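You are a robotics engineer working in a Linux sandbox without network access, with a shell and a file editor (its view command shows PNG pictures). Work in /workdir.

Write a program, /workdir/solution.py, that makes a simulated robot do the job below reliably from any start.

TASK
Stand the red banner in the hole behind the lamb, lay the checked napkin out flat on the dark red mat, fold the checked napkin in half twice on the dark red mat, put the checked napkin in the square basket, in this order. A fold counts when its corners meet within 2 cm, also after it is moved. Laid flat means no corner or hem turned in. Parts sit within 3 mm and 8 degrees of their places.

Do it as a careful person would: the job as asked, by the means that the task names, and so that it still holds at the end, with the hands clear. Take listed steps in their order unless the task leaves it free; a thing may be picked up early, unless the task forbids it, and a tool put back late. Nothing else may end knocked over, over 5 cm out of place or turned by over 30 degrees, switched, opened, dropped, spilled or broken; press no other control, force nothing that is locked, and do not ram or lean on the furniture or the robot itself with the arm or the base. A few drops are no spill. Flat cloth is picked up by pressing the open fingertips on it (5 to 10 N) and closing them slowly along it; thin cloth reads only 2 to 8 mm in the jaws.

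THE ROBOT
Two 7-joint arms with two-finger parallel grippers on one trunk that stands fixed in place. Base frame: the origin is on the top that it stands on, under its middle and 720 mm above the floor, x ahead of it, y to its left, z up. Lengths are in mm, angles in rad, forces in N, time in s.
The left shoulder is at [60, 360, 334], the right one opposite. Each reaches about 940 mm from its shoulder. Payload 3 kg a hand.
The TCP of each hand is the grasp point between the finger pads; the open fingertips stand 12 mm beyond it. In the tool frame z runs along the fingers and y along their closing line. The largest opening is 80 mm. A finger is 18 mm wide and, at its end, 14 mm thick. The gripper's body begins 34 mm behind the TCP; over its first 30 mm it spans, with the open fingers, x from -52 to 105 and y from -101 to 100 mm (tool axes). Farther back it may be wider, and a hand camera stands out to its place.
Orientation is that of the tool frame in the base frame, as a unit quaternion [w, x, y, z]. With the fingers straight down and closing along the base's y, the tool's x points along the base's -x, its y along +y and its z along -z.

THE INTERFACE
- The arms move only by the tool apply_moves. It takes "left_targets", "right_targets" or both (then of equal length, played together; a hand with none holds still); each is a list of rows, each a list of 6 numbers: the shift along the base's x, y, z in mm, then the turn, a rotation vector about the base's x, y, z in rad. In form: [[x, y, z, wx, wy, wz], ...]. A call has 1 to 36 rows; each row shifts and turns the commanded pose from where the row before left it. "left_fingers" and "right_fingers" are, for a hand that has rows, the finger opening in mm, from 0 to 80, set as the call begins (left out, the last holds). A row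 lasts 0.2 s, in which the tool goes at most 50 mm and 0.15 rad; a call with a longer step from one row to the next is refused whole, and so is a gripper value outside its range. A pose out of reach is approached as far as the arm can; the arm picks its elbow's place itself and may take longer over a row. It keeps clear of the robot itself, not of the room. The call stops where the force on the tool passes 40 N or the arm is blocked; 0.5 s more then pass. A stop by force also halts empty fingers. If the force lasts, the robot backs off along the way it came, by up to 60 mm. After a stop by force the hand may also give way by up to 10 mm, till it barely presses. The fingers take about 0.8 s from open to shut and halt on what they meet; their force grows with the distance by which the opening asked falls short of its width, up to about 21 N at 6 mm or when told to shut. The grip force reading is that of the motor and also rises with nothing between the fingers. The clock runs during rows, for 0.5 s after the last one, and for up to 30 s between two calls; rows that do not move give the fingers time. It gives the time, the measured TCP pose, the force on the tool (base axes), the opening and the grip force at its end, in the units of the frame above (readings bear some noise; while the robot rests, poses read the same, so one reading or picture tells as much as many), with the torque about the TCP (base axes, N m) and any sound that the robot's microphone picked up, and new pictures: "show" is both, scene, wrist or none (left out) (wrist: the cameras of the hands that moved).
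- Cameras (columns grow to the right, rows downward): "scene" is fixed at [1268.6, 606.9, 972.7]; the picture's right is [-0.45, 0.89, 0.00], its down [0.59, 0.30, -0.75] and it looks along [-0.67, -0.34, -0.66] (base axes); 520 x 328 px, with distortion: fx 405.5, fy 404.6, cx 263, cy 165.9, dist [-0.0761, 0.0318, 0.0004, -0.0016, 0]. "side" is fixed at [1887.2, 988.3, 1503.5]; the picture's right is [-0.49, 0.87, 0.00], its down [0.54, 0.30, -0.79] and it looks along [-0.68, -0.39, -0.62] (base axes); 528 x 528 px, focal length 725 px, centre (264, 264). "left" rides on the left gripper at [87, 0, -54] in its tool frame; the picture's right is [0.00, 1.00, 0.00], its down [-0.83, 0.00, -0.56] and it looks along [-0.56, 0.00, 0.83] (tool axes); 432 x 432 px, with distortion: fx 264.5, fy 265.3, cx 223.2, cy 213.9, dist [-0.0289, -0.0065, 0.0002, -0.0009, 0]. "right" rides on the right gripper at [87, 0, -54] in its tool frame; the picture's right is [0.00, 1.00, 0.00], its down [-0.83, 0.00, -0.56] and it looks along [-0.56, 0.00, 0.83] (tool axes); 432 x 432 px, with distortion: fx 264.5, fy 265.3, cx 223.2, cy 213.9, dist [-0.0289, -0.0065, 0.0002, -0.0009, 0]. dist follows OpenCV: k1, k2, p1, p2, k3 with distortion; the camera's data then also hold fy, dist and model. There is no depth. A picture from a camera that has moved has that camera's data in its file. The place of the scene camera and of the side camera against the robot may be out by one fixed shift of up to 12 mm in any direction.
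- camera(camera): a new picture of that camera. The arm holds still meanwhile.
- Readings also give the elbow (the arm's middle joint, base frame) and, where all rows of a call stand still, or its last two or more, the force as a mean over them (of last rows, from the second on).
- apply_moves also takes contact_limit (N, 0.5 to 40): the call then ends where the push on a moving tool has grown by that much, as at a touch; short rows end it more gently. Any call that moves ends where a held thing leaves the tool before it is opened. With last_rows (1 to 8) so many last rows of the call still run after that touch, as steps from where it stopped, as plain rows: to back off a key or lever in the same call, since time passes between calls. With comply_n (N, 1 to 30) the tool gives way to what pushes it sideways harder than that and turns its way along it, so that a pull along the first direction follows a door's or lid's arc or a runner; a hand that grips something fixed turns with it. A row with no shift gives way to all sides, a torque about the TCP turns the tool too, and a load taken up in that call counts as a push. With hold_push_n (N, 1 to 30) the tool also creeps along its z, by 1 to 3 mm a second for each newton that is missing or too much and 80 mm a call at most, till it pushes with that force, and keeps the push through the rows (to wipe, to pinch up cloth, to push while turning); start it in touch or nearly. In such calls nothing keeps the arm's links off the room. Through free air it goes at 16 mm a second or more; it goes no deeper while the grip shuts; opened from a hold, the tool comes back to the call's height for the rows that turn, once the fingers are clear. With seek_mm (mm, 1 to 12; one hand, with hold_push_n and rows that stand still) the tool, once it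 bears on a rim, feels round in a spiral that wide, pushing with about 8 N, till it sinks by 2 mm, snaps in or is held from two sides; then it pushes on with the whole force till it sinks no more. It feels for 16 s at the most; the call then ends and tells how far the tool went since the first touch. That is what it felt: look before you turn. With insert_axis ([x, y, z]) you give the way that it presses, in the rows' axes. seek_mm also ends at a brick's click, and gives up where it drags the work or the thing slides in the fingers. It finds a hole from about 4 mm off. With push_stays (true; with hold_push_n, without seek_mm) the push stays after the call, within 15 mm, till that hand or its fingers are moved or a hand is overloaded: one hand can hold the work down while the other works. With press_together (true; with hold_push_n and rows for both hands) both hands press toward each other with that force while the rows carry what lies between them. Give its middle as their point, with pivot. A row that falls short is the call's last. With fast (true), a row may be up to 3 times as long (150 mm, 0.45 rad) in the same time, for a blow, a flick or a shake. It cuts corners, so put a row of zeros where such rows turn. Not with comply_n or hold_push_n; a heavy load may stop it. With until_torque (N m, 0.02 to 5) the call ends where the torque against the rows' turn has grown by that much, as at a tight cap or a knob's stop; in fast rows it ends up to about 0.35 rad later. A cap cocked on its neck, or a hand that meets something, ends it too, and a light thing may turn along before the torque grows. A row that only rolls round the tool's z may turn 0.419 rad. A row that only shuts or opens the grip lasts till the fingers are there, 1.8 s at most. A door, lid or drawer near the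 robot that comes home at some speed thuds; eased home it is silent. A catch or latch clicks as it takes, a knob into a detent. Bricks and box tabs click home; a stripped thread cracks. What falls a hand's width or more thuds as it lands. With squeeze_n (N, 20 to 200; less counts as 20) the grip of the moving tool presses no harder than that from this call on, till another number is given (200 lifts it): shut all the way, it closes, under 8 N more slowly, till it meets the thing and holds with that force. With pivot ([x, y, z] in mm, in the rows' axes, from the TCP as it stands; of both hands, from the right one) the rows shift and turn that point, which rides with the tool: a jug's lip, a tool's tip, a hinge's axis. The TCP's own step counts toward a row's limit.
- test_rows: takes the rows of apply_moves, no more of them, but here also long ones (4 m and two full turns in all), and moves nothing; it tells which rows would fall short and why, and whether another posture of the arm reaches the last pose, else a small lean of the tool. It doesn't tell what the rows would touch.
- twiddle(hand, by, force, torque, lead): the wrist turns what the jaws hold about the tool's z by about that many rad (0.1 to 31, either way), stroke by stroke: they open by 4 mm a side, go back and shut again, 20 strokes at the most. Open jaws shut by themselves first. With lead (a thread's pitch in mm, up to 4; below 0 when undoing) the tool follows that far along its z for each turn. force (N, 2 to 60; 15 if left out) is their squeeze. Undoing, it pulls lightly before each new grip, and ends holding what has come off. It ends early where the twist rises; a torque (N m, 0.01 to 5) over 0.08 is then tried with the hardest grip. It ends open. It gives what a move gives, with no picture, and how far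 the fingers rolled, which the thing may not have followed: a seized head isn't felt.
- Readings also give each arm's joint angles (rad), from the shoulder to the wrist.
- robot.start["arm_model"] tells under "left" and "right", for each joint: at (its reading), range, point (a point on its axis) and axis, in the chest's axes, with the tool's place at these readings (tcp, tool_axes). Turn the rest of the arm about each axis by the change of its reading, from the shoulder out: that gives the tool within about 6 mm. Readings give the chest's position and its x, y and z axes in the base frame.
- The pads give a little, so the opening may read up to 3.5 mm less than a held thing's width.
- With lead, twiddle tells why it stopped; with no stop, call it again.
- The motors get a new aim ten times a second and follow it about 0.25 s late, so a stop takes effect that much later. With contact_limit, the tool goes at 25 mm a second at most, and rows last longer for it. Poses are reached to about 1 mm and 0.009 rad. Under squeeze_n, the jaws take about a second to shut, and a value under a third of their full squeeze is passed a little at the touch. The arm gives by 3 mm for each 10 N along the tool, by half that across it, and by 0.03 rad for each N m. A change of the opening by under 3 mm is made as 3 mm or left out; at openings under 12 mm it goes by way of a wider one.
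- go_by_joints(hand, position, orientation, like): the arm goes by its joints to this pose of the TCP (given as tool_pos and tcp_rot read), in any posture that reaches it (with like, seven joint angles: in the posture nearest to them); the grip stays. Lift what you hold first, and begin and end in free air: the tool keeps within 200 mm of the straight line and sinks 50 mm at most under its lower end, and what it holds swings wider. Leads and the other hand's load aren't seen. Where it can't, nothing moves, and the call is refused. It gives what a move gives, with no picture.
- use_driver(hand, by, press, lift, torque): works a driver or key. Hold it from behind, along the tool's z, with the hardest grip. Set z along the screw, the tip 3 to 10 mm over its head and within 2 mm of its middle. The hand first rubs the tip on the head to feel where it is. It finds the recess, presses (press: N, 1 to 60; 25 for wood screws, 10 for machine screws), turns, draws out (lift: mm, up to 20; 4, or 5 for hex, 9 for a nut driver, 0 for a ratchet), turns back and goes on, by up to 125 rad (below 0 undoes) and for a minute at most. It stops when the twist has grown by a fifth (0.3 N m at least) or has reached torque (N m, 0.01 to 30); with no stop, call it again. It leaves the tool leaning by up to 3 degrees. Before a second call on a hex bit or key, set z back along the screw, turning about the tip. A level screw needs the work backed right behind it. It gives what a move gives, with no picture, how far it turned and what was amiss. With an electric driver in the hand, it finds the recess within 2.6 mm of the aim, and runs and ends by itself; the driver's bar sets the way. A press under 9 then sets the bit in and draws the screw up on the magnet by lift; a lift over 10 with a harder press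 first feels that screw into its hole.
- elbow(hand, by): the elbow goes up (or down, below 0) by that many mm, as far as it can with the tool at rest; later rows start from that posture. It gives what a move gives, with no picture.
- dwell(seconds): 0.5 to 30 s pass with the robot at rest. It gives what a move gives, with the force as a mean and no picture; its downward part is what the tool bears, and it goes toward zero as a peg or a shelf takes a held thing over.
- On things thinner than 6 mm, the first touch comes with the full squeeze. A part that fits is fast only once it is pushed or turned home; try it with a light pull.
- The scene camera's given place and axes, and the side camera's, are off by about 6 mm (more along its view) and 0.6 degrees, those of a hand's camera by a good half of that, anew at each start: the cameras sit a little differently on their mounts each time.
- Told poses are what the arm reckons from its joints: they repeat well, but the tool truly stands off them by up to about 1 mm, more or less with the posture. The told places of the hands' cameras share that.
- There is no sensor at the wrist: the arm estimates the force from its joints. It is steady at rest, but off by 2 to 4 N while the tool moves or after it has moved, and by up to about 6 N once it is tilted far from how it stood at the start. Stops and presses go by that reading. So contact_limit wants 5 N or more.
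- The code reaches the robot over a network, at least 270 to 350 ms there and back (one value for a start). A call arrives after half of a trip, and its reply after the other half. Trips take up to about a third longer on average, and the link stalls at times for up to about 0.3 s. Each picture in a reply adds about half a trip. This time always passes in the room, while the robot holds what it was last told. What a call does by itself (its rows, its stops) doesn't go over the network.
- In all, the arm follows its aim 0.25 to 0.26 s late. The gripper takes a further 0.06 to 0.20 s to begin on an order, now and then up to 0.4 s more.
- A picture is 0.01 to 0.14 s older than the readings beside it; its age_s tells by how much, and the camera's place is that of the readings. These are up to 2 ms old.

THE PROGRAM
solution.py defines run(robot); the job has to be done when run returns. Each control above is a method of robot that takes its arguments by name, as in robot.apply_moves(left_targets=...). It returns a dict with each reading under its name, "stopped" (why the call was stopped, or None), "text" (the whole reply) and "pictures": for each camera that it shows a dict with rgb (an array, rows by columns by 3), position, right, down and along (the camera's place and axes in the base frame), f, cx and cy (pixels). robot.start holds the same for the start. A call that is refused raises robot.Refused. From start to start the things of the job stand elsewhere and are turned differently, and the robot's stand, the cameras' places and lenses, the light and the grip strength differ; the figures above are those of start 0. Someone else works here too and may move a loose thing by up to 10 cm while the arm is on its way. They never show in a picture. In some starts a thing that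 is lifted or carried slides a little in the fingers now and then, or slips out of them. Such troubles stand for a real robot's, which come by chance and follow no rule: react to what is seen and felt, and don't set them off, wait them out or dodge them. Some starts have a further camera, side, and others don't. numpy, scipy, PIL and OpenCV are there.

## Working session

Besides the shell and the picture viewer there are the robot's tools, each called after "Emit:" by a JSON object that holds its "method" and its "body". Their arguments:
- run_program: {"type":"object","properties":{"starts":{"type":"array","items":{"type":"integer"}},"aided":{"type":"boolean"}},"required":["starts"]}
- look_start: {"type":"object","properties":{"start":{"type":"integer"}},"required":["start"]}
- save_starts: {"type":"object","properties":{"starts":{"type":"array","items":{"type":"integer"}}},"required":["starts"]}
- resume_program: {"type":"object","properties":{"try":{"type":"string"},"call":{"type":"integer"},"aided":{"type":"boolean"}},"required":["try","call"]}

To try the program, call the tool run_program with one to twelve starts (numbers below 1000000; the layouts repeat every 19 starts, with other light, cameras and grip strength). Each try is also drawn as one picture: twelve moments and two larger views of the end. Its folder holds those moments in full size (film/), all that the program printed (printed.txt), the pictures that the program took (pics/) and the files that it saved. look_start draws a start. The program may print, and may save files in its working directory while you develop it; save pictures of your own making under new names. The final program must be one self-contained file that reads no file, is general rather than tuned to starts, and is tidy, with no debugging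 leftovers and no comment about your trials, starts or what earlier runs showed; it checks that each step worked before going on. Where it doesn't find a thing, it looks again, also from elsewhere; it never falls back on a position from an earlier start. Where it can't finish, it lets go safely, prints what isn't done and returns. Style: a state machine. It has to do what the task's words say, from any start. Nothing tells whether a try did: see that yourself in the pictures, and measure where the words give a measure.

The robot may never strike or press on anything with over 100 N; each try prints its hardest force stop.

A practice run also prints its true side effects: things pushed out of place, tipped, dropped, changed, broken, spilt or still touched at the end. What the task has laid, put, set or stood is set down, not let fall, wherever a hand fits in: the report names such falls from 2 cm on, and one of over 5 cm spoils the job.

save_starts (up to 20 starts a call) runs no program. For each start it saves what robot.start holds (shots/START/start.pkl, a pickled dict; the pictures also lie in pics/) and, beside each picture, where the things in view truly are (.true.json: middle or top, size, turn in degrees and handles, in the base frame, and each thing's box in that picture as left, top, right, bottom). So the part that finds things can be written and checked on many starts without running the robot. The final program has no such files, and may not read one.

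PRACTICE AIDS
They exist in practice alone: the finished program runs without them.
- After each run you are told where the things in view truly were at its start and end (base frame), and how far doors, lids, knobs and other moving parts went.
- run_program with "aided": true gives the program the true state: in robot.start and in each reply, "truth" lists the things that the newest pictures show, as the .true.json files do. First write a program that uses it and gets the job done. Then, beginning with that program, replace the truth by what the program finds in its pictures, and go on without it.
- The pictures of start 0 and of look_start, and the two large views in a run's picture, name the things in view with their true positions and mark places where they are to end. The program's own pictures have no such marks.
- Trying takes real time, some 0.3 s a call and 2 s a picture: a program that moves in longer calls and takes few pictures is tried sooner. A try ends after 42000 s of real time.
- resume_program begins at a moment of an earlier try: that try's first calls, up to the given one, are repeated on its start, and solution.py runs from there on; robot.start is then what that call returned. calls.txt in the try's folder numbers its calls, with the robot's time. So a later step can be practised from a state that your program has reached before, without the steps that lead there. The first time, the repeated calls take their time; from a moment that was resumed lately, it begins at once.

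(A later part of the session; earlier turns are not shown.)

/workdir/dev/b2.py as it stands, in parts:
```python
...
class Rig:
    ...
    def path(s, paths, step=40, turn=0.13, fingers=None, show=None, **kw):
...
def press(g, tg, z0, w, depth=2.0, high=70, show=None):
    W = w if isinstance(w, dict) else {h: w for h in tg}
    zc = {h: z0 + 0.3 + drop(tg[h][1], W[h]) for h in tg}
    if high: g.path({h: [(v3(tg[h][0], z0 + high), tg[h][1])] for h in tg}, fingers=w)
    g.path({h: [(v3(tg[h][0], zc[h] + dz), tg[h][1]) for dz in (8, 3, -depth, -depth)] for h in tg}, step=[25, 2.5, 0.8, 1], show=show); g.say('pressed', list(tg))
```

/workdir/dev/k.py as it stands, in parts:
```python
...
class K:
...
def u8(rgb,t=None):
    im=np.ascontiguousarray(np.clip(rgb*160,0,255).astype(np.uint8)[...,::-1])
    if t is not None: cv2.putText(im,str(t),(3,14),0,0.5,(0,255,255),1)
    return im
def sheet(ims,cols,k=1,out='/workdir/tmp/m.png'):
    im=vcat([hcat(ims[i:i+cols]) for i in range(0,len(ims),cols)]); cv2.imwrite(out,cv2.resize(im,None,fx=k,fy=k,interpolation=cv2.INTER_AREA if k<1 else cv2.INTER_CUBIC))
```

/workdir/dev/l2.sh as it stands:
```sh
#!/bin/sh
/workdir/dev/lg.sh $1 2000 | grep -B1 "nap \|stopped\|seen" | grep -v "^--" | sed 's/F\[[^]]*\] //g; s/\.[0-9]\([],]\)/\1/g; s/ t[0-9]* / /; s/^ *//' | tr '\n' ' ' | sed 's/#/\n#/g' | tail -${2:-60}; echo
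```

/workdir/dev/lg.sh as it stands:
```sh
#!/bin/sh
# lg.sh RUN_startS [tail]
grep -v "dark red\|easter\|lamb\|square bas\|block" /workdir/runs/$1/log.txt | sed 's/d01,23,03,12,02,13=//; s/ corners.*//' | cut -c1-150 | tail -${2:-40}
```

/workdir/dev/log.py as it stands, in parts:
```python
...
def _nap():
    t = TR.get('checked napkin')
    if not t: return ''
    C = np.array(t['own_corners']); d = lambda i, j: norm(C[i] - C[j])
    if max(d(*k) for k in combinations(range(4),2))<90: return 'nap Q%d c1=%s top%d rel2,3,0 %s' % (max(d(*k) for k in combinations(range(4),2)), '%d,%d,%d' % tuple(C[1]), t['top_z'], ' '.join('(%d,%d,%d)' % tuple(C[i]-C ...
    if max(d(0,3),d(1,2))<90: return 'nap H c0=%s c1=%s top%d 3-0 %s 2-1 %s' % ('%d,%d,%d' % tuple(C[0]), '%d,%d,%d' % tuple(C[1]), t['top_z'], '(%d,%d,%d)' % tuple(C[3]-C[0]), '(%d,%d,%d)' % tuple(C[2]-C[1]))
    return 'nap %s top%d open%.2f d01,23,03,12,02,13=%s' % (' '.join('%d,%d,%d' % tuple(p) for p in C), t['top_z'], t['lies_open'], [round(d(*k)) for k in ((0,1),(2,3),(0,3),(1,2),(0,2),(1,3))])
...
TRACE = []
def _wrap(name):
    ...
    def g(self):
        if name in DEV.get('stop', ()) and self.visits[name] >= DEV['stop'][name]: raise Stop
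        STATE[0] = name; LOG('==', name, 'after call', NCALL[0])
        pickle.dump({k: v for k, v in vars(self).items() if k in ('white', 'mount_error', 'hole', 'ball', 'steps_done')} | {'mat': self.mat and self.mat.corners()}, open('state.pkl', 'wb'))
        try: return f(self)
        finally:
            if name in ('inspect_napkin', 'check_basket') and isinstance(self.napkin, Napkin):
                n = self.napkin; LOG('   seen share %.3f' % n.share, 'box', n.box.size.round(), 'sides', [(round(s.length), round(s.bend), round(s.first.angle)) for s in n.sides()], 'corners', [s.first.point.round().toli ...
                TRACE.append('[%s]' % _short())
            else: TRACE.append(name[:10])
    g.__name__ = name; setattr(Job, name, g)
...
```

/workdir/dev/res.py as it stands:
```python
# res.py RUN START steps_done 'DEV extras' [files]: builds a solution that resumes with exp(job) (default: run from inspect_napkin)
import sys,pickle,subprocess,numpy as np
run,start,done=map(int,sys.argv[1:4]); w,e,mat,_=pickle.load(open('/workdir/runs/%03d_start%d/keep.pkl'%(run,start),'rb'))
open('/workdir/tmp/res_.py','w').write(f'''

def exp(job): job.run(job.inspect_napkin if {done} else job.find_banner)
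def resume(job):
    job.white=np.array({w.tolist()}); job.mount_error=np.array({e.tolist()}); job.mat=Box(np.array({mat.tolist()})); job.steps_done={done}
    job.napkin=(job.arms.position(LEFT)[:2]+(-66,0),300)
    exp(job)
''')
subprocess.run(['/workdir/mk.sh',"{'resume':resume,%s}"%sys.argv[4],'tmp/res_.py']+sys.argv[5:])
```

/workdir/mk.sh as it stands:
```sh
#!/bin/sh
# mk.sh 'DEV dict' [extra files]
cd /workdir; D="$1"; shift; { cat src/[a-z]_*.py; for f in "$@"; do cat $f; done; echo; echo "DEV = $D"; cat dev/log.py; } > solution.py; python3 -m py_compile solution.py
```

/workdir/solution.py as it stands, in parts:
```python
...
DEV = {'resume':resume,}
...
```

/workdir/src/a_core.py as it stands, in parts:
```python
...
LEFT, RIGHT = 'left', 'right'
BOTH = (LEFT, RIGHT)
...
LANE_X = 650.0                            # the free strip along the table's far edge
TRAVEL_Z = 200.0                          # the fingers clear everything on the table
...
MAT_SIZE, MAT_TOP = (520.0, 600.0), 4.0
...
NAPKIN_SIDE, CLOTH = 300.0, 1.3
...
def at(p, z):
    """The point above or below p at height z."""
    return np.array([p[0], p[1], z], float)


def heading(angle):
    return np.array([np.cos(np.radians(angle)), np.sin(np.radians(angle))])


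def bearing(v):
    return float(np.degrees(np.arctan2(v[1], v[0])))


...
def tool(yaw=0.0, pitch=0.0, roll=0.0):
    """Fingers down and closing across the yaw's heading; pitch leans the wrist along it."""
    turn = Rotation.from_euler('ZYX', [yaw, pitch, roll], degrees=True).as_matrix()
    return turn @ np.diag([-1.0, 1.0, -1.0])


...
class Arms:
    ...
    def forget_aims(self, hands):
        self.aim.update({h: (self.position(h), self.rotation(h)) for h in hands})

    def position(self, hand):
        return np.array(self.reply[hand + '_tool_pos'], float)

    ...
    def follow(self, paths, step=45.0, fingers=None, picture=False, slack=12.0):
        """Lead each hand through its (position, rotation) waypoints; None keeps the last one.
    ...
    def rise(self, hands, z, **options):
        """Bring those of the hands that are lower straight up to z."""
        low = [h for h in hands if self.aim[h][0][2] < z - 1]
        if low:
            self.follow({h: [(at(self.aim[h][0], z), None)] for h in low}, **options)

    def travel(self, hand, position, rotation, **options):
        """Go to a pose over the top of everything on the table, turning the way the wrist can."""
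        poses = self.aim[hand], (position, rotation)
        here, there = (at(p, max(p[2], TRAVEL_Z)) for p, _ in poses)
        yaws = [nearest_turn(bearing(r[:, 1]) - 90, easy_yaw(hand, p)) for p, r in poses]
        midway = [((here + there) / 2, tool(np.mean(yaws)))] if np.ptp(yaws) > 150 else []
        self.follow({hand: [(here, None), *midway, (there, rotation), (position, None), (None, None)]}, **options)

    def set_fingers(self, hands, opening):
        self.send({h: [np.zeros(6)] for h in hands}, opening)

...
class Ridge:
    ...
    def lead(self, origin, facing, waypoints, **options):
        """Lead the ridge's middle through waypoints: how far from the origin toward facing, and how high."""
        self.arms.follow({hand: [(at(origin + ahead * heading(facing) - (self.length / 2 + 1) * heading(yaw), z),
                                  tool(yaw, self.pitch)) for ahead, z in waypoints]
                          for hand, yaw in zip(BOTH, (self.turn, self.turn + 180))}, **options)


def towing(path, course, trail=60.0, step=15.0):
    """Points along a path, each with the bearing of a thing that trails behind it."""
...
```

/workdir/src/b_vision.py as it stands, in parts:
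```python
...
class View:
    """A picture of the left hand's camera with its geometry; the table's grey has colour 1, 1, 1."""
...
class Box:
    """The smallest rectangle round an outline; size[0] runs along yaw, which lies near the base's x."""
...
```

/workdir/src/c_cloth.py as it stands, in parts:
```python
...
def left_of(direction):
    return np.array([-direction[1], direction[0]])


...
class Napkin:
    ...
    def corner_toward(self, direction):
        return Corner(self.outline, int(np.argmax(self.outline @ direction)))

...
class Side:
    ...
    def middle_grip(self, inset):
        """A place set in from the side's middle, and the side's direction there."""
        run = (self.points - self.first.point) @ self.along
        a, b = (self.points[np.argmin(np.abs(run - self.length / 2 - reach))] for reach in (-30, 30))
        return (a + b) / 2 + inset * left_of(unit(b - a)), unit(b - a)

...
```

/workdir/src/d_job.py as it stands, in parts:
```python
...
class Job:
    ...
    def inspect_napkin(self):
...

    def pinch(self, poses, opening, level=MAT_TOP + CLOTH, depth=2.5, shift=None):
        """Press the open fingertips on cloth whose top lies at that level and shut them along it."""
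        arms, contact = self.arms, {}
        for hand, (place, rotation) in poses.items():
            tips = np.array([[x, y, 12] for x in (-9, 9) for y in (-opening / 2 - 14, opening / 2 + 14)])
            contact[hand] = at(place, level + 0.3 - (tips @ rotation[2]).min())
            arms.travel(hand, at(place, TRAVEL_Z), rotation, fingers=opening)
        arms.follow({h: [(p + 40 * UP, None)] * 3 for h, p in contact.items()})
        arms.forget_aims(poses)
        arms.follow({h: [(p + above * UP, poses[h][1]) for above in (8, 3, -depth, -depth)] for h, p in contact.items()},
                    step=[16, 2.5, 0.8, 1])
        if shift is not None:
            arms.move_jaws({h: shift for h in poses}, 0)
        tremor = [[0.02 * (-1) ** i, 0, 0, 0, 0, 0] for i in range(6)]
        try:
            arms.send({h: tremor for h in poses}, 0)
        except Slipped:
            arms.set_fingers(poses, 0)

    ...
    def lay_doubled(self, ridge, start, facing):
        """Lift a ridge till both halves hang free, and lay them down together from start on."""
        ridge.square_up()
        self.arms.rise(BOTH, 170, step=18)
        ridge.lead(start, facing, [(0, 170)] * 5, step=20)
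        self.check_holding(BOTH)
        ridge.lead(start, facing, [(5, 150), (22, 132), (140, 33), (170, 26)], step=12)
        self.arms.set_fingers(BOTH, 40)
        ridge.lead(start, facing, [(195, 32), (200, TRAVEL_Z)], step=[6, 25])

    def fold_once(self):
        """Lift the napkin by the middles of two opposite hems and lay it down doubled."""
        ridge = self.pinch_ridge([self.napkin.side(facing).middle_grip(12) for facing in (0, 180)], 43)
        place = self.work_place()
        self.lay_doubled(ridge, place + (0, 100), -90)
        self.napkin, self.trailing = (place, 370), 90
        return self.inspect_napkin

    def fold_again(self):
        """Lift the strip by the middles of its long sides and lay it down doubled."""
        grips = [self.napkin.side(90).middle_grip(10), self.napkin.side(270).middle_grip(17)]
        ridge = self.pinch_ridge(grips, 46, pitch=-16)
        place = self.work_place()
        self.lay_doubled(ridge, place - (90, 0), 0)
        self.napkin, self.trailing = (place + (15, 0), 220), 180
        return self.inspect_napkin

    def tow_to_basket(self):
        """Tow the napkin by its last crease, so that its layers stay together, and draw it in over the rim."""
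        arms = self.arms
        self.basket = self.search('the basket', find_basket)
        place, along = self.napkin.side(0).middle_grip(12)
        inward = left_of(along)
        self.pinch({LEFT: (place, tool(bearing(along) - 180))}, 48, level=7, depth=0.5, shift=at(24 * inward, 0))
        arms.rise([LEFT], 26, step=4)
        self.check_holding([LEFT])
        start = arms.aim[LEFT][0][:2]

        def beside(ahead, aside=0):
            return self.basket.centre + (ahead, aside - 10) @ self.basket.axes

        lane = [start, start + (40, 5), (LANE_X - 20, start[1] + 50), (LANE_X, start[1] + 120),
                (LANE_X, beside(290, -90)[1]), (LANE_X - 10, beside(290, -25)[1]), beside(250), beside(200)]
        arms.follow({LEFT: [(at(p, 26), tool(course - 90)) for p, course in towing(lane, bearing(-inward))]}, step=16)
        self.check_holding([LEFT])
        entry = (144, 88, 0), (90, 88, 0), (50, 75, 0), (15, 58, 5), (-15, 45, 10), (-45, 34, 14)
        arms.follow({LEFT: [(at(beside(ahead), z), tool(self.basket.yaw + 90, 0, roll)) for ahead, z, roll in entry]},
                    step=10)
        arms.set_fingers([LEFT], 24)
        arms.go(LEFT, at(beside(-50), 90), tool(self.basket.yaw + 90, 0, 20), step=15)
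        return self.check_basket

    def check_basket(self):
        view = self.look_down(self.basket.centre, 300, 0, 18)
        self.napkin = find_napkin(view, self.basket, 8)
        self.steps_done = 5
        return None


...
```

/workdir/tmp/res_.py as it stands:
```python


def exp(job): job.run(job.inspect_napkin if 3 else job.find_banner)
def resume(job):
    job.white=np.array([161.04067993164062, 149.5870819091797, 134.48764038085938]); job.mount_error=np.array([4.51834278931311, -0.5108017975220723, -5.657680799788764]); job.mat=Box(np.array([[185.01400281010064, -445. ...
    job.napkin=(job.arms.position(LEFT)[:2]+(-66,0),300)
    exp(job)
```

View /workdir/tmp/m.png

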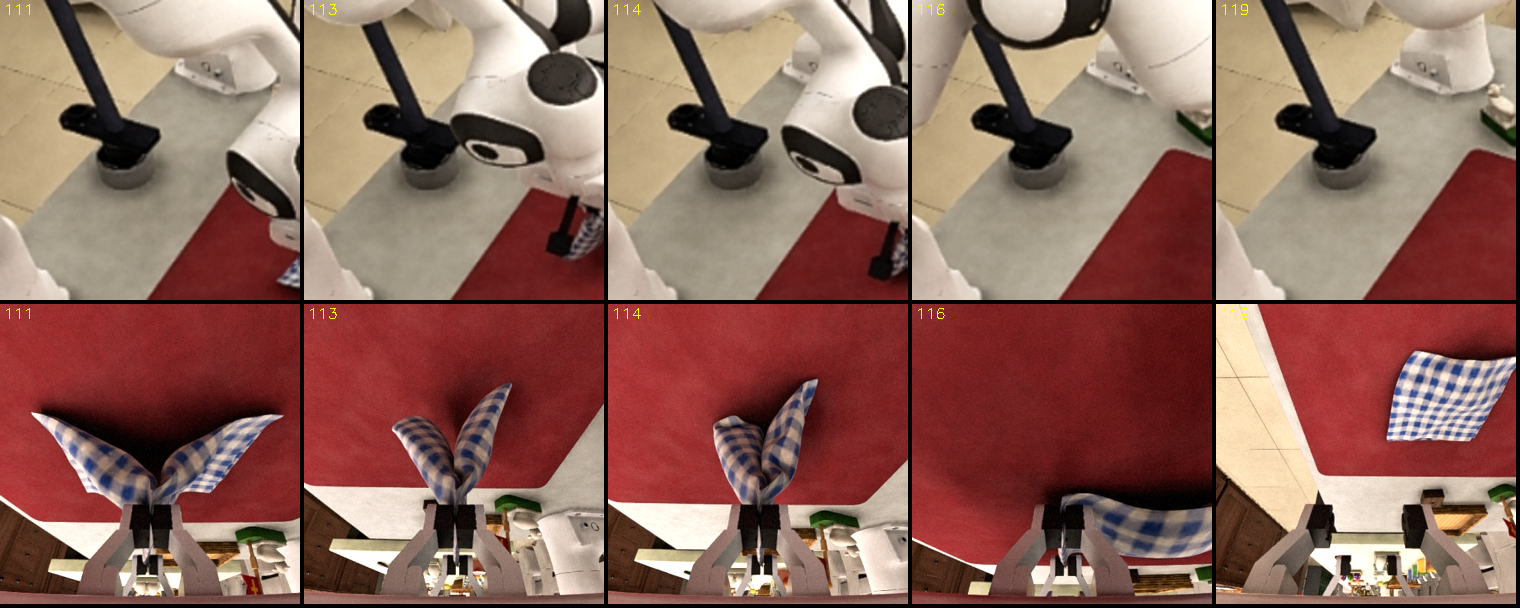

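```bash
cd /workdir && tail -1 runs/041_start114/calls.txt; cat > dev/x8.py <<'EOF'

def exp(job):
    self=job; arms=job.arms; job.inspect_napkin(); STATE[0]='x'; M=DEV['m']
    self.basket=Box(np.array([[251,303],[471,303],[471,523],[251,523.]])); B=self.basket.centre
    if M in 'AB':
        a=-45 if M=='A' else 45
        N=self.napkin; tip=N.outline[N.corner_toward(heading(a)).index]; out=heading(a); place=tip-(42-26)*out
        self.pinch({LEFT:(place,tool(a-90))},52,level=7,depth=0.5,shift=at(-26*out,0))
        DEV['pics']=['x']; p=arms.aim[LEFT][0][:2]
        arms.rise([LEFT],30,step=4)
        arms.follow({LEFT:[(at(p-20*out,70),None),(at(p-150*out,200),None),(at(p-150*out,260),None)]},step=15)
        arms.follow({LEFT:[((450,100,380),None),(at(B-60*out,380),None),(at(B-60*out,260),None),(None,None),(None,None)]},step=25)
        for u,z in ((-62,222),(-70,200),(0,105),(55,45),(70,27)): arms.follow({LEFT:[(at(B+u*out,z),None)]},step=10)
        arms.set_fingers([LEFT],30)
        arms.follow({LEFT:[(at(B+85*out,30),None),(at(B+85*out,90),None)]},step=10)
    else:
        side=self.napkin.side(0); place, along = side.middle_grip(12); place=place+DEV['off']*along
        inward = left_of(along)
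        self.pinch({LEFT: (place, tool(bearing(along) - 180))}, 48, level=7, depth=0.5, shift=at(24 * inward, 0))
        DEV['pics']=['x']
        arms.rise([LEFT], 26, step=4)
        start = arms.aim[LEFT][0][:2]; o=DEV['off']
        def beside(ahead, aside=0): return self.basket.centre + (ahead, aside - o) @ self.basket.axes
        lane = [start, start + (40, 5), (LANE_X - 20, start[1] + 50), (LANE_X, start[1] + 120),
                (LANE_X, beside(290, 0)[1]), (LANE_X - 20, beside(290, 50)[1]), beside(235,55), beside(200,20)]
        W=[(at(p, 26), tool(course - 90)) for p, course in towing(lane, bearing(-inward))]
        for part in (W[:3],W[3:-10],W[-10:]): arms.follow({LEFT: part}, step=16)
        for ahead,z,roll in ((144, 88, 0), (90, 88, 0), (50, 75, 0), (15, 58, 5), (-15, 45, 10), (-45, 34, 14)):
            arms.follow({LEFT: [(at(beside(ahead), z), tool(self.basket.yaw + 90, 0, roll))]}, step=10)
        arms.set_fingers([LEFT], 24)
    job.check_basket()
EOF
python3 dev/res.py 38 114 4 "'m':'A'" dev/x8.py
```

```text
92 286.7 s apply_moves
```

Emit:
{"method": "resume_program", "body": {"try": "041_start114", "call": 92, "aided": true}}

```text
start 114: the program ran to its end; ended at 344 s after 20 calls; force stops 0; side effects: none; picture: runs/042_start114/film.png
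truly, at the start (base frame, mm): plaster lamb middle [226.0, 230.0, 40.0], turned 152.0 degrees; easter banner middle [435.0, 214.0, 73.0], turned -84.0 degrees; checked napkin middle [599.0, 322.0, 11.0], its own corners [[504.0, 440.0, 1.0], [507.0, 224.0, 1.0], [690.0, 192.0, 1.0], [683.0, 427.0, 1.0]], 48% lying open; dark red mat top [447.0, -151.0, 4.0], turned -90.0 degrees; square basket top [361.0, 413.0, 5.0], turned -90.0 degrees; banner block middle [432.0, 241.0, 12.0], turned -84.0 degrees; square basket middle [361.0, 413.0, 15.0], turned -90.0 degrees; white egg middle [546.0, 742.0, 71.0], turned 0.0 degrees; dark red mat middle [447.0, -151.0, 2.0], turned -90.0 degrees; dye bowl middle [290.0, 750.0, 80.0], turned 0.0 degrees; white egg middle [494.0, 794.0, 71.0], turned 0.0 degrees; boiled egg tray middle [520.0, 820.0, 50.0], turned 90.0 degrees
truly, at the end (base frame, mm): plaster lamb middle [226.0, 231.0, 40.0], turned 152.0 degrees; easter banner middle [287.0, 194.0, 71.0], turned -37.0 degrees; checked napkin middle [376.0, 399.0, 18.0], its own corners [[344.0, 459.0, 6.0], [324.0, 472.0, 7.0], [306.0, 459.0, 6.0], [340.0, 485.0, 9.0]], 22% lying open; dark red mat top [447.0, -151.0, 4.0], turned -90.0 degrees; square basket top [361.0, 413.0, 5.0], turned -90.0 degrees; square basket middle [361.0, 413.0, 15.0], turned -90.0 degrees; banner block middle [433.0, 241.0, 12.0], turned -85.0 degrees; small t-shirt middle [369.0, -584.0, 52.0], its own corners (two of the hem, then the upper outer ends) [[479.0, -559.0, 55.0], [476.0, -634.0, 49.0], [397.0, -651.0, 51.0], [400.0, -521.0, 52.0]], the middle of its top edge [480.0, -582.0, 51.0], 29% lying open; folded t-shirt middle [376.0, -582.0, 31.0], turned -89.0 degrees; folded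 t-shirt middle [387.0, -589.0, 10.0], turned -91.0 degrees; white egg middle [546.0, 742.0, 71.0], turned 0.0 degrees; dye bowl middle [290.0, 750.0, 80.0], turned 0.0 degrees; white egg middle [494.0, 794.0, 71.0], turned 0.0 degrees; dark red mat middle [447.0, -151.0, 2.0], turned -90.0 degrees
[0.26/9] [0.22/43] t=343 real 209
```

```bash
cd /workdir && python3 dev/res.py 38 114 4 "'m':'B'" dev/x8.py
```

```text
(no output)
```

Emit:
{"method": "resume_program", "body": {"try": "041_start114", "call": 92, "aided": true}}

```text
start 114: the program ran to its end; ended at 324 s after 15 calls; force stops 0; side effects: checked napkin is still touched; picture: runs/043_start114/film.png
truly, at the start (base frame, mm): plaster lamb middle [226.0, 230.0, 40.0], turned 152.0 degrees; easter banner middle [435.0, 214.0, 73.0], turned -84.0 degrees; checked napkin middle [599.0, 322.0, 11.0], its own corners [[504.0, 440.0, 1.0], [507.0, 224.0, 1.0], [690.0, 192.0, 1.0], [683.0, 427.0, 1.0]], 48% lying open; dark red mat top [447.0, -151.0, 4.0], turned -90.0 degrees; square basket top [361.0, 413.0, 5.0], turned -90.0 degrees; banner block middle [432.0, 241.0, 12.0], turned -84.0 degrees; square basket middle [361.0, 413.0, 15.0], turned -90.0 degrees; white egg middle [546.0, 742.0, 71.0], turned 0.0 degrees; dark red mat middle [447.0, -151.0, 2.0], turned -90.0 degrees; dye bowl middle [290.0, 750.0, 80.0], turned 0.0 degrees; white egg middle [494.0, 794.0, 71.0], turned 0.0 degrees; boiled egg tray middle [520.0, 820.0, 50.0], turned 90.0 degrees
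truly, at the end (base frame, mm): plaster lamb middle [226.0, 231.0, 40.0], turned 152.0 degrees; easter banner middle [287.0, 194.0, 71.0], turned -37.0 degrees; checked napkin middle [310.0, 363.0, 110.0], its own corners [[247.0, 405.0, 82.0], [248.0, 374.0, 92.0], [239.0, 393.0, 87.0], [240.0, 401.0, 89.0]], 11% lying open; dark red mat top [447.0, -151.0, 4.0], turned -90.0 degrees; square basket top [361.0, 413.0, 5.0], turned -90.0 degrees; square basket middle [361.0, 413.0, 15.0], turned -90.0 degrees; banner block middle [433.0, 241.0, 12.0], turned -85.0 degrees; small t-shirt middle [369.0, -584.0, 52.0], its own corners (two of the hem, then the upper outer ends) [[479.0, -559.0, 55.0], [476.0, -634.0, 49.0], [397.0, -651.0, 51.0], [400.0, -521.0, 52.0]], the middle of its top edge [480.0, -582.0, 51.0], 29% lying open; folded t-shirt middle [376.0, -582.0, 31.0], turned -89.0 degrees; folded t-shirt middle [387.0, -589.0, 10.0], turned -91.0 degrees; dye bowl middle [290.0, 750.0, 80.0], turned 0.0 degrees; dark red mat middle [447.0, -151.0, 2.0], turned -90.0 degrees
Traceback (most recent call last):
  File "solution.py", line 1148, in run
    if 'resume' in DEV: DEV['resume'](job)
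                        ~~~~~~~~~~~~~^^^^^
  File "solution.py", line 1059, in resume
    exp(job)
    ~~~^^^^^
  File "solution.py", line 1072, in exp
    for u,z in ((-62,222),(-70,200),(0,105),(55,45),(70,27)): arms.follow({LEFT:[(at(B+u*out,z),None)]},step=10)
                                                              ~~~~~~~~~~~^^^^^^^^^^^^^^^^^^^^^^^^^^^^^^^^^^^^^^^
  File "solution.py", line 177, in follow
    raise Setback(f'the {hand} hand fell short of its aim')
<run_path>.Setback: the left hand fell short of its aim

[0.26/9] t=323 real 123
```

```bash
cd /workdir && python3 dev/res.py 38 114 4 "'m':'D','off':25" dev/x8.py
```

```text
(no output)
```

Emit:
{"method": "resume_program", "body": {"try": "041_start114", "call": 92, "aided": true}}

```text
start 114: the program ran to its end; ended at 340 s after 21 calls; force stops 0; side effects: none; picture: runs/044_start114/film.png
truly, at the start (base frame, mm): plaster lamb middle [226.0, 230.0, 40.0], turned 152.0 degrees; easter banner middle [435.0, 214.0, 73.0], turned -84.0 degrees; checked napkin middle [599.0, 322.0, 11.0], its own corners [[504.0, 440.0, 1.0], [507.0, 224.0, 1.0], [690.0, 192.0, 1.0], [683.0, 427.0, 1.0]], 48% lying open; dark red mat top [447.0, -151.0, 4.0], turned -90.0 degrees; square basket top [361.0, 413.0, 5.0], turned -90.0 degrees; banner block middle [432.0, 241.0, 12.0], turned -84.0 degrees; square basket middle [361.0, 413.0, 15.0], turned -90.0 degrees; white egg middle [546.0, 742.0, 71.0], turned 0.0 degrees; dark red mat middle [447.0, -151.0, 2.0], turned -90.0 degrees; dye bowl middle [290.0, 750.0, 80.0], turned 0.0 degrees; white egg middle [494.0, 794.0, 71.0], turned 0.0 degrees; boiled egg tray middle [520.0, 820.0, 50.0], turned 90.0 degrees
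truly, at the end (base frame, mm): plaster lamb middle [226.0, 231.0, 40.0], turned 152.0 degrees; easter banner middle [287.0, 194.0, 71.0], turned -37.0 degrees; checked napkin middle [366.0, 405.0, 9.0], its own corners [[432.0, 320.0, 6.0], [415.0, 326.0, 10.0], [434.0, 334.0, 8.0], [432.0, 328.0, 7.0]], 27% lying open; dark red mat top [447.0, -151.0, 4.0], turned -90.0 degrees; square basket top [361.0, 413.0, 5.0], turned -90.0 degrees; square basket middle [361.0, 413.0, 15.0], turned -90.0 degrees; banner block middle [433.0, 241.0, 12.0], turned -85.0 degrees; small t-shirt middle [369.0, -584.0, 52.0], its own corners (two of the hem, then the upper outer ends) [[479.0, -559.0, 55.0], [476.0, -634.0, 49.0], [397.0, -651.0, 51.0], [400.0, -521.0, 52.0]], the middle of its top edge [480.0, -582.0, 51.0], 29% lying open; folded t-shirt middle [376.0, -582.0, 31.0], turned -89.0 degrees; folded t-shirt middle [387.0, -589.0, 10.0], turned -91.0 degrees; white egg middle [546.0, 742.0, 71.0], turned 0.0 degrees; dye bowl middle [290.0, 750.0, 80.0], turned 0.0 degrees; white egg middle [494.0, 794.0, 71.0], turned 0.0 degrees; dark red mat middle [447.0, -151.0, 2.0], turned -90.0 degrees
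[0.26/9] [0.27/21] t=340 real 216
```

```bash
cd /workdir && for r in 42 43 44; do dev/l2.sh 0${r}_start114 | sed 's/ nap//; s/rel2,3,0//; s/seen.*//'; done; python3 - <<'EOF'
import sys; sys.path.insert(0,'dev')
from k import *
ims=[]
for r in (42,43,44):
    k=K(r,114); L=[(n,q) for n,st,q in k.keep if st!='inspect_napkin']
    for i in ((0,2,4,6,-1) if r<44 else (0,3,5,7,-1)):
        if i<len(L): ims.append(u8(View(L[i][1],k.white,k.err).rgb,L[i][0]))
sheet(ims,5,.65)
EOF
```

```text
#1 l [545, -39, 211] w79.8  Q9 c1=420,26,8 top33  (-6,-6,-2) (-2,-2,-2) (-1,2,-3) 
#10 l [517, -84, 29] w2.6  Q10 c1=425,28,9 top40  (-7,-3,-3) (-4,3,-4) (-3,7,-4) 
#11 l [411, 21, 260] w2.6  Q50 c1=407,33,98 top271  (-8,-11,-5) (28,-7,-22) (36,-10,-29) 
#12 l [318, 455, 259] w2.6  Q51 c1=315,467,97 top271  (-8,-11,-4) (29,-6,-22) (37,-12,-28) 
#13 l [317, 457, 221] w2.6  Q50 c1=314,468,58 top232  (-8,-10,-4) (29,-6,-21) (36,-9,-28) 
#14 l [311, 462, 200] w2.6  Q51 c1=308,474,37 top211  (-8,-11,-4) (29,-5,-21) (37,-11,-28) 
#15 l [360, 414, 104] w2.6  Q43 c1=326,477,14 top116  (-16,-28,-8) (15,3,-8) (19,-22,-8) 
#16 l [398, 375, 44] w2.6  Q38 c1=325,474,10 top56  (-16,-15,-4) (16,6,-3) (20,-19,-4) 
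#17 l [409, 365, 26] w2.6  Q41 c1=325,468,6 top46  (-16,-14,0) (16,12,0) (21,-13,0) 
#18 l [409, 364, 26] w29.6  Q41 c1=323,477,7 top47  (-17,-15,-1) (17,8,0) (21,-18,-1) 
#19 l [420, 354, 90] w29.6  Q42 c1=324,472,7 top48  (-18,-13,-1) (16,13,2) (20,-13,-1) 
#20 l [425, 414, 220] w80.1  

#1 l [545, -39, 211] w79.8  Q9 c1=420,26,8 top33  (-6,-6,-2) (-2,-2,-2) (-1,2,-3) 
#10 l [536, -3, 30] w4.7  Q18 c1=427,31,9 top34  (-14,-11,-3) (-11,-8,-3) (-9,-4,-4) 
#11 l [429, -109, 259] w4.7  Q36 c1=362,-101,147 top259  (-9,23,-3) (-8,31,-2) (0,35,-10) 
#12 l [317, 371, 260] w4.7  Q33 c1=252,380,146 top260  (-9,19,-5) (-7,28,-3) (0,32,-10) 
#13 l [316, 369, 221] w4.7  Q32 c1=251,379,108 top222  (-9,18,-5) (-8,27,-3) (0,31,-10) 
#14 l [312, 365, 206] w4.7  left hand out of reach, approached as far as the arm can: row 3 (row 3: the arm would meet the rob Q32 c1=248,375,93 top207  (-9,19,-5) (-8,27,-4) (0,31,-10) 
#15 l [313, 365, 205] w4.7  left hand out of reach, approached as far as the arm can: row 1 (row 1: the arm would meet the rob Q33 c1=249,374,92 top206  (-10,20,-5) (-8,28,-3) (-1,32,-10) 

#1 l [545, -39, 211] w79.8  Q9 c1=420,26,8 top33  (-6,-6,-2) (-2,-2,-2) (-1,2,-3) 
#6 l [544, -21, 19] w23.9  
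#7 l [539, -20, 19] w11.7 stopped in row 2 (left hand): the held thing left the tool; the commanded pose is now the measured o 
#10 l [533, -20, 25] w4.4  Q17 c1=417,31,9 top39  (-13,-11,-4) (-9,-8,-3) (-7,-2,-4) 
#11 l [577, -12, 25] w4.4  Q21 c1=458,30,10 top39  (-17,-12,-4) (-15,-8,-4) (-15,-2,-5) 
#12 l [649, 364, 25] w4.2  Q22 c1=595,253,7 top35  (10,-19,-5) (6,-19,-5) (0,-19,-6) 
#13 l [568, 415, 26] w3.9  Q22 c1=639,320,7 top35  (22,1,-5) (19,-3,-6) (16,-8,-6) 
#14 l [504, 387, 87] w3.9  Q21 c1=576,329,5 top94  (20,8,-2) (19,4,-4) (18,-2,-4) 
#15 l [450, 387, 88] w3.9  Q21 c1=523,328,4 top95  (20,7,-1) (20,3,-3) (19,-2,-3) 
#16 l [410, 387, 75] w3.9  Q23 c1=504,328,15 top82  (17,9,-14) (16,4,-14) (14,-4,-14) 
#17 l [375, 387, 58] w3.9  Q23 c1=453,318,25 top64  (20,7,11) (18,2,10) (17,-6,8) 
#18 l [344, 387, 45] w3.9  Q22 c1=437,324,10 top52  (21,8,-2) (19,2,-3) (19,-6,-4) 
#19 l [315, 388, 34] w3.9  Q22 c1=412,326,10 top40  (21,8,-2) (20,2,-3) (19,-6,-4) 
#20 l [315, 388, 34] w23.9  Q21 c1=413,326,10 top39  (20,8,-2) (19,2,-3) (19,-6,-4) 
#21 l [426, 412, 222] w79.6  Q20 c1=415,326,10 top31  (19,8,-2) (17,2,-3) (17,-6,-4) 
```

View /workdir/tmp/m.png

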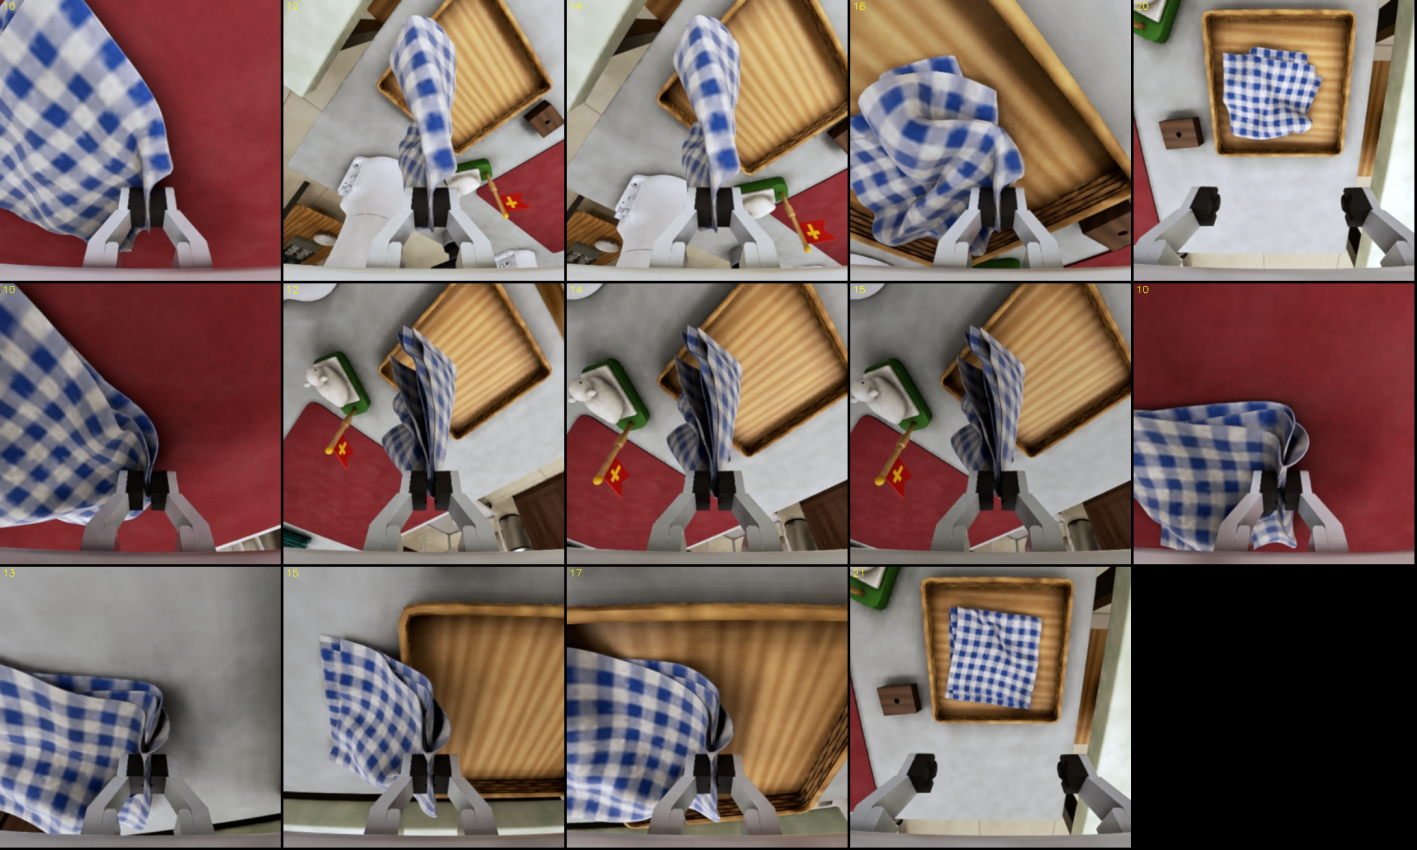

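```bash
cd /workdir && python3 - <<'EOF'
s=open('src/d_job.py').read()
i=s.index('    def pinch(self'); j=s.index("        if shift is not None:")
s=s[:i]+'''    def press(self, poses, level, depth):
        """From just above, set the fingertips on cloth whose top lies at that level; the arm gives by depth."""
        arms, paths = self.arms, {}
        arms.follow({h: [(None, None)] * 2 for h in poses})
        arms.forget_aims(poses)
        for hand, (place, rotation) in poses.items():
            touch = level + 0.3 - min(rotation[2] @ (x, 0, 12) for x in (-9, 9))
            near = min(touch + 8, arms.position(hand)[2])
            paths[hand] = [(at(place, z), rotation) for z in (near, min(near, touch + 3), touch - depth, touch - depth)]
        arms.follow(paths, step=[16, 2.5, 0.8, 1])

    def pinch(self, poses, opening, level=MAT_TOP + CLOTH, depth=2.5, shift=None):
        """Press the open fingertips on the cloth and shut them along it."""
        arms = self.arms
        for hand, (place, rotation) in poses.items():
            arms.travel(hand, at(place, TRAVEL_Z), rotation, fingers=opening)
        arms.follow({h: [(at(place, level + 50), None)] for h, (place, _) in poses.items()})
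        self.press(poses, level, depth)
'''+s[j:]
s=s.replace('''        ridge.lead(start, facing, [(5, 150), (22, 132), (140, 33), (170, 26)], step=12)
        self.arms.set_fingers(BOTH, 40)
        ridge.lead(start, facing, [(195, 32), (200, TRAVEL_Z)], step=[6, 25])
''','''        ridge.lead(start, facing, [(5, 150), (22, 132), (140, 33), (170, 26), (180, 23)], step=[12, 12, 12, 12, 4])
        self.arms.set_fingers(BOTH, 50)
''')
s=s.replace('''        self.lay_doubled(ridge, place + (0, 100), -90)
''','''        self.lay_doubled(ridge, place + (0, 100), -90)
        self.press({h: self.arms.aim[h] for h in BOTH}, MAT_TOP + 2 * CLOTH, 1.5)
        self.arms.shift({h: (0, -DEV.get('nudge', 8), 0) for h in BOTH}, step=2)
        self.arms.rise(BOTH, TRAVEL_Z, step=25)
''')
s=s.replace('''        self.lay_doubled(ridge, place - (90, 0), 0)
''','''        self.lay_doubled(ridge, place - (90, 0), 0)
        self.arms.rise(BOTH, TRAVEL_Z, step=25)
''').replace("side(90).middle_grip(10), self.napkin.side(270).middle_grip(17)","side(90).middle_grip(9), self.napkin.side(270).middle_grip(14)")
s=s.replace('''        place, along = self.napkin.side(0).middle_grip(12)
        inward = left_of(along)
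        self.pinch({LEFT: (place, tool(bearing(along) - 180))}, 48, level=7, depth=0.5, shift=at(24 * inward, 0))
''','''        place, along = self.napkin.side(0).middle_grip(8)
        inward = left_of(along)
        self.pinch({LEFT: (place + 20 * along, tool(bearing(along) - 180))}, 48, level=9, depth=0.5,
                   shift=at(24 * inward, 0))
''').replace("(ahead, aside - 10)","(ahead, aside - 20)").replace("(LANE_X, beside(290, -90)[1]), (LANE_X - 10, beside(290, -25)[1]), beside(250), beside(200)]","(LANE_X, beside(290)[1]), (LANE_X - 20, beside(290, 50)[1]), beside(235, 55), beside(200, 20)]")
open('src/d_job.py','w').write(s)
s=open('dev/log.py').read().replace("else: TRACE.append(name[:10])","elif name not in ('survey','take_banner','check_banner'): TRACE.append(name[:4])"); open('dev/log.py','w').write(s)
EOF
cat > dev/ws.sh <<'EOF'
#!/bin/sh
for d in /workdir/runs/0$1_*; do /workdir/dev/lg.sh $(basename $d) 900 | sed -n '/== fold_once/,/== check/p' | grep -o "w[0-9]\.[0-9] .*\|== [fts]" | sed 's/| r.*w/,/; s/stopped.*/!/' | uniq | tr -d '\n '; echo; done
EOF
chmod +x dev/ws.sh; ./mk.sh "{'stop':{'inspect_napkin':9}}"
```

```text
(no output)
```

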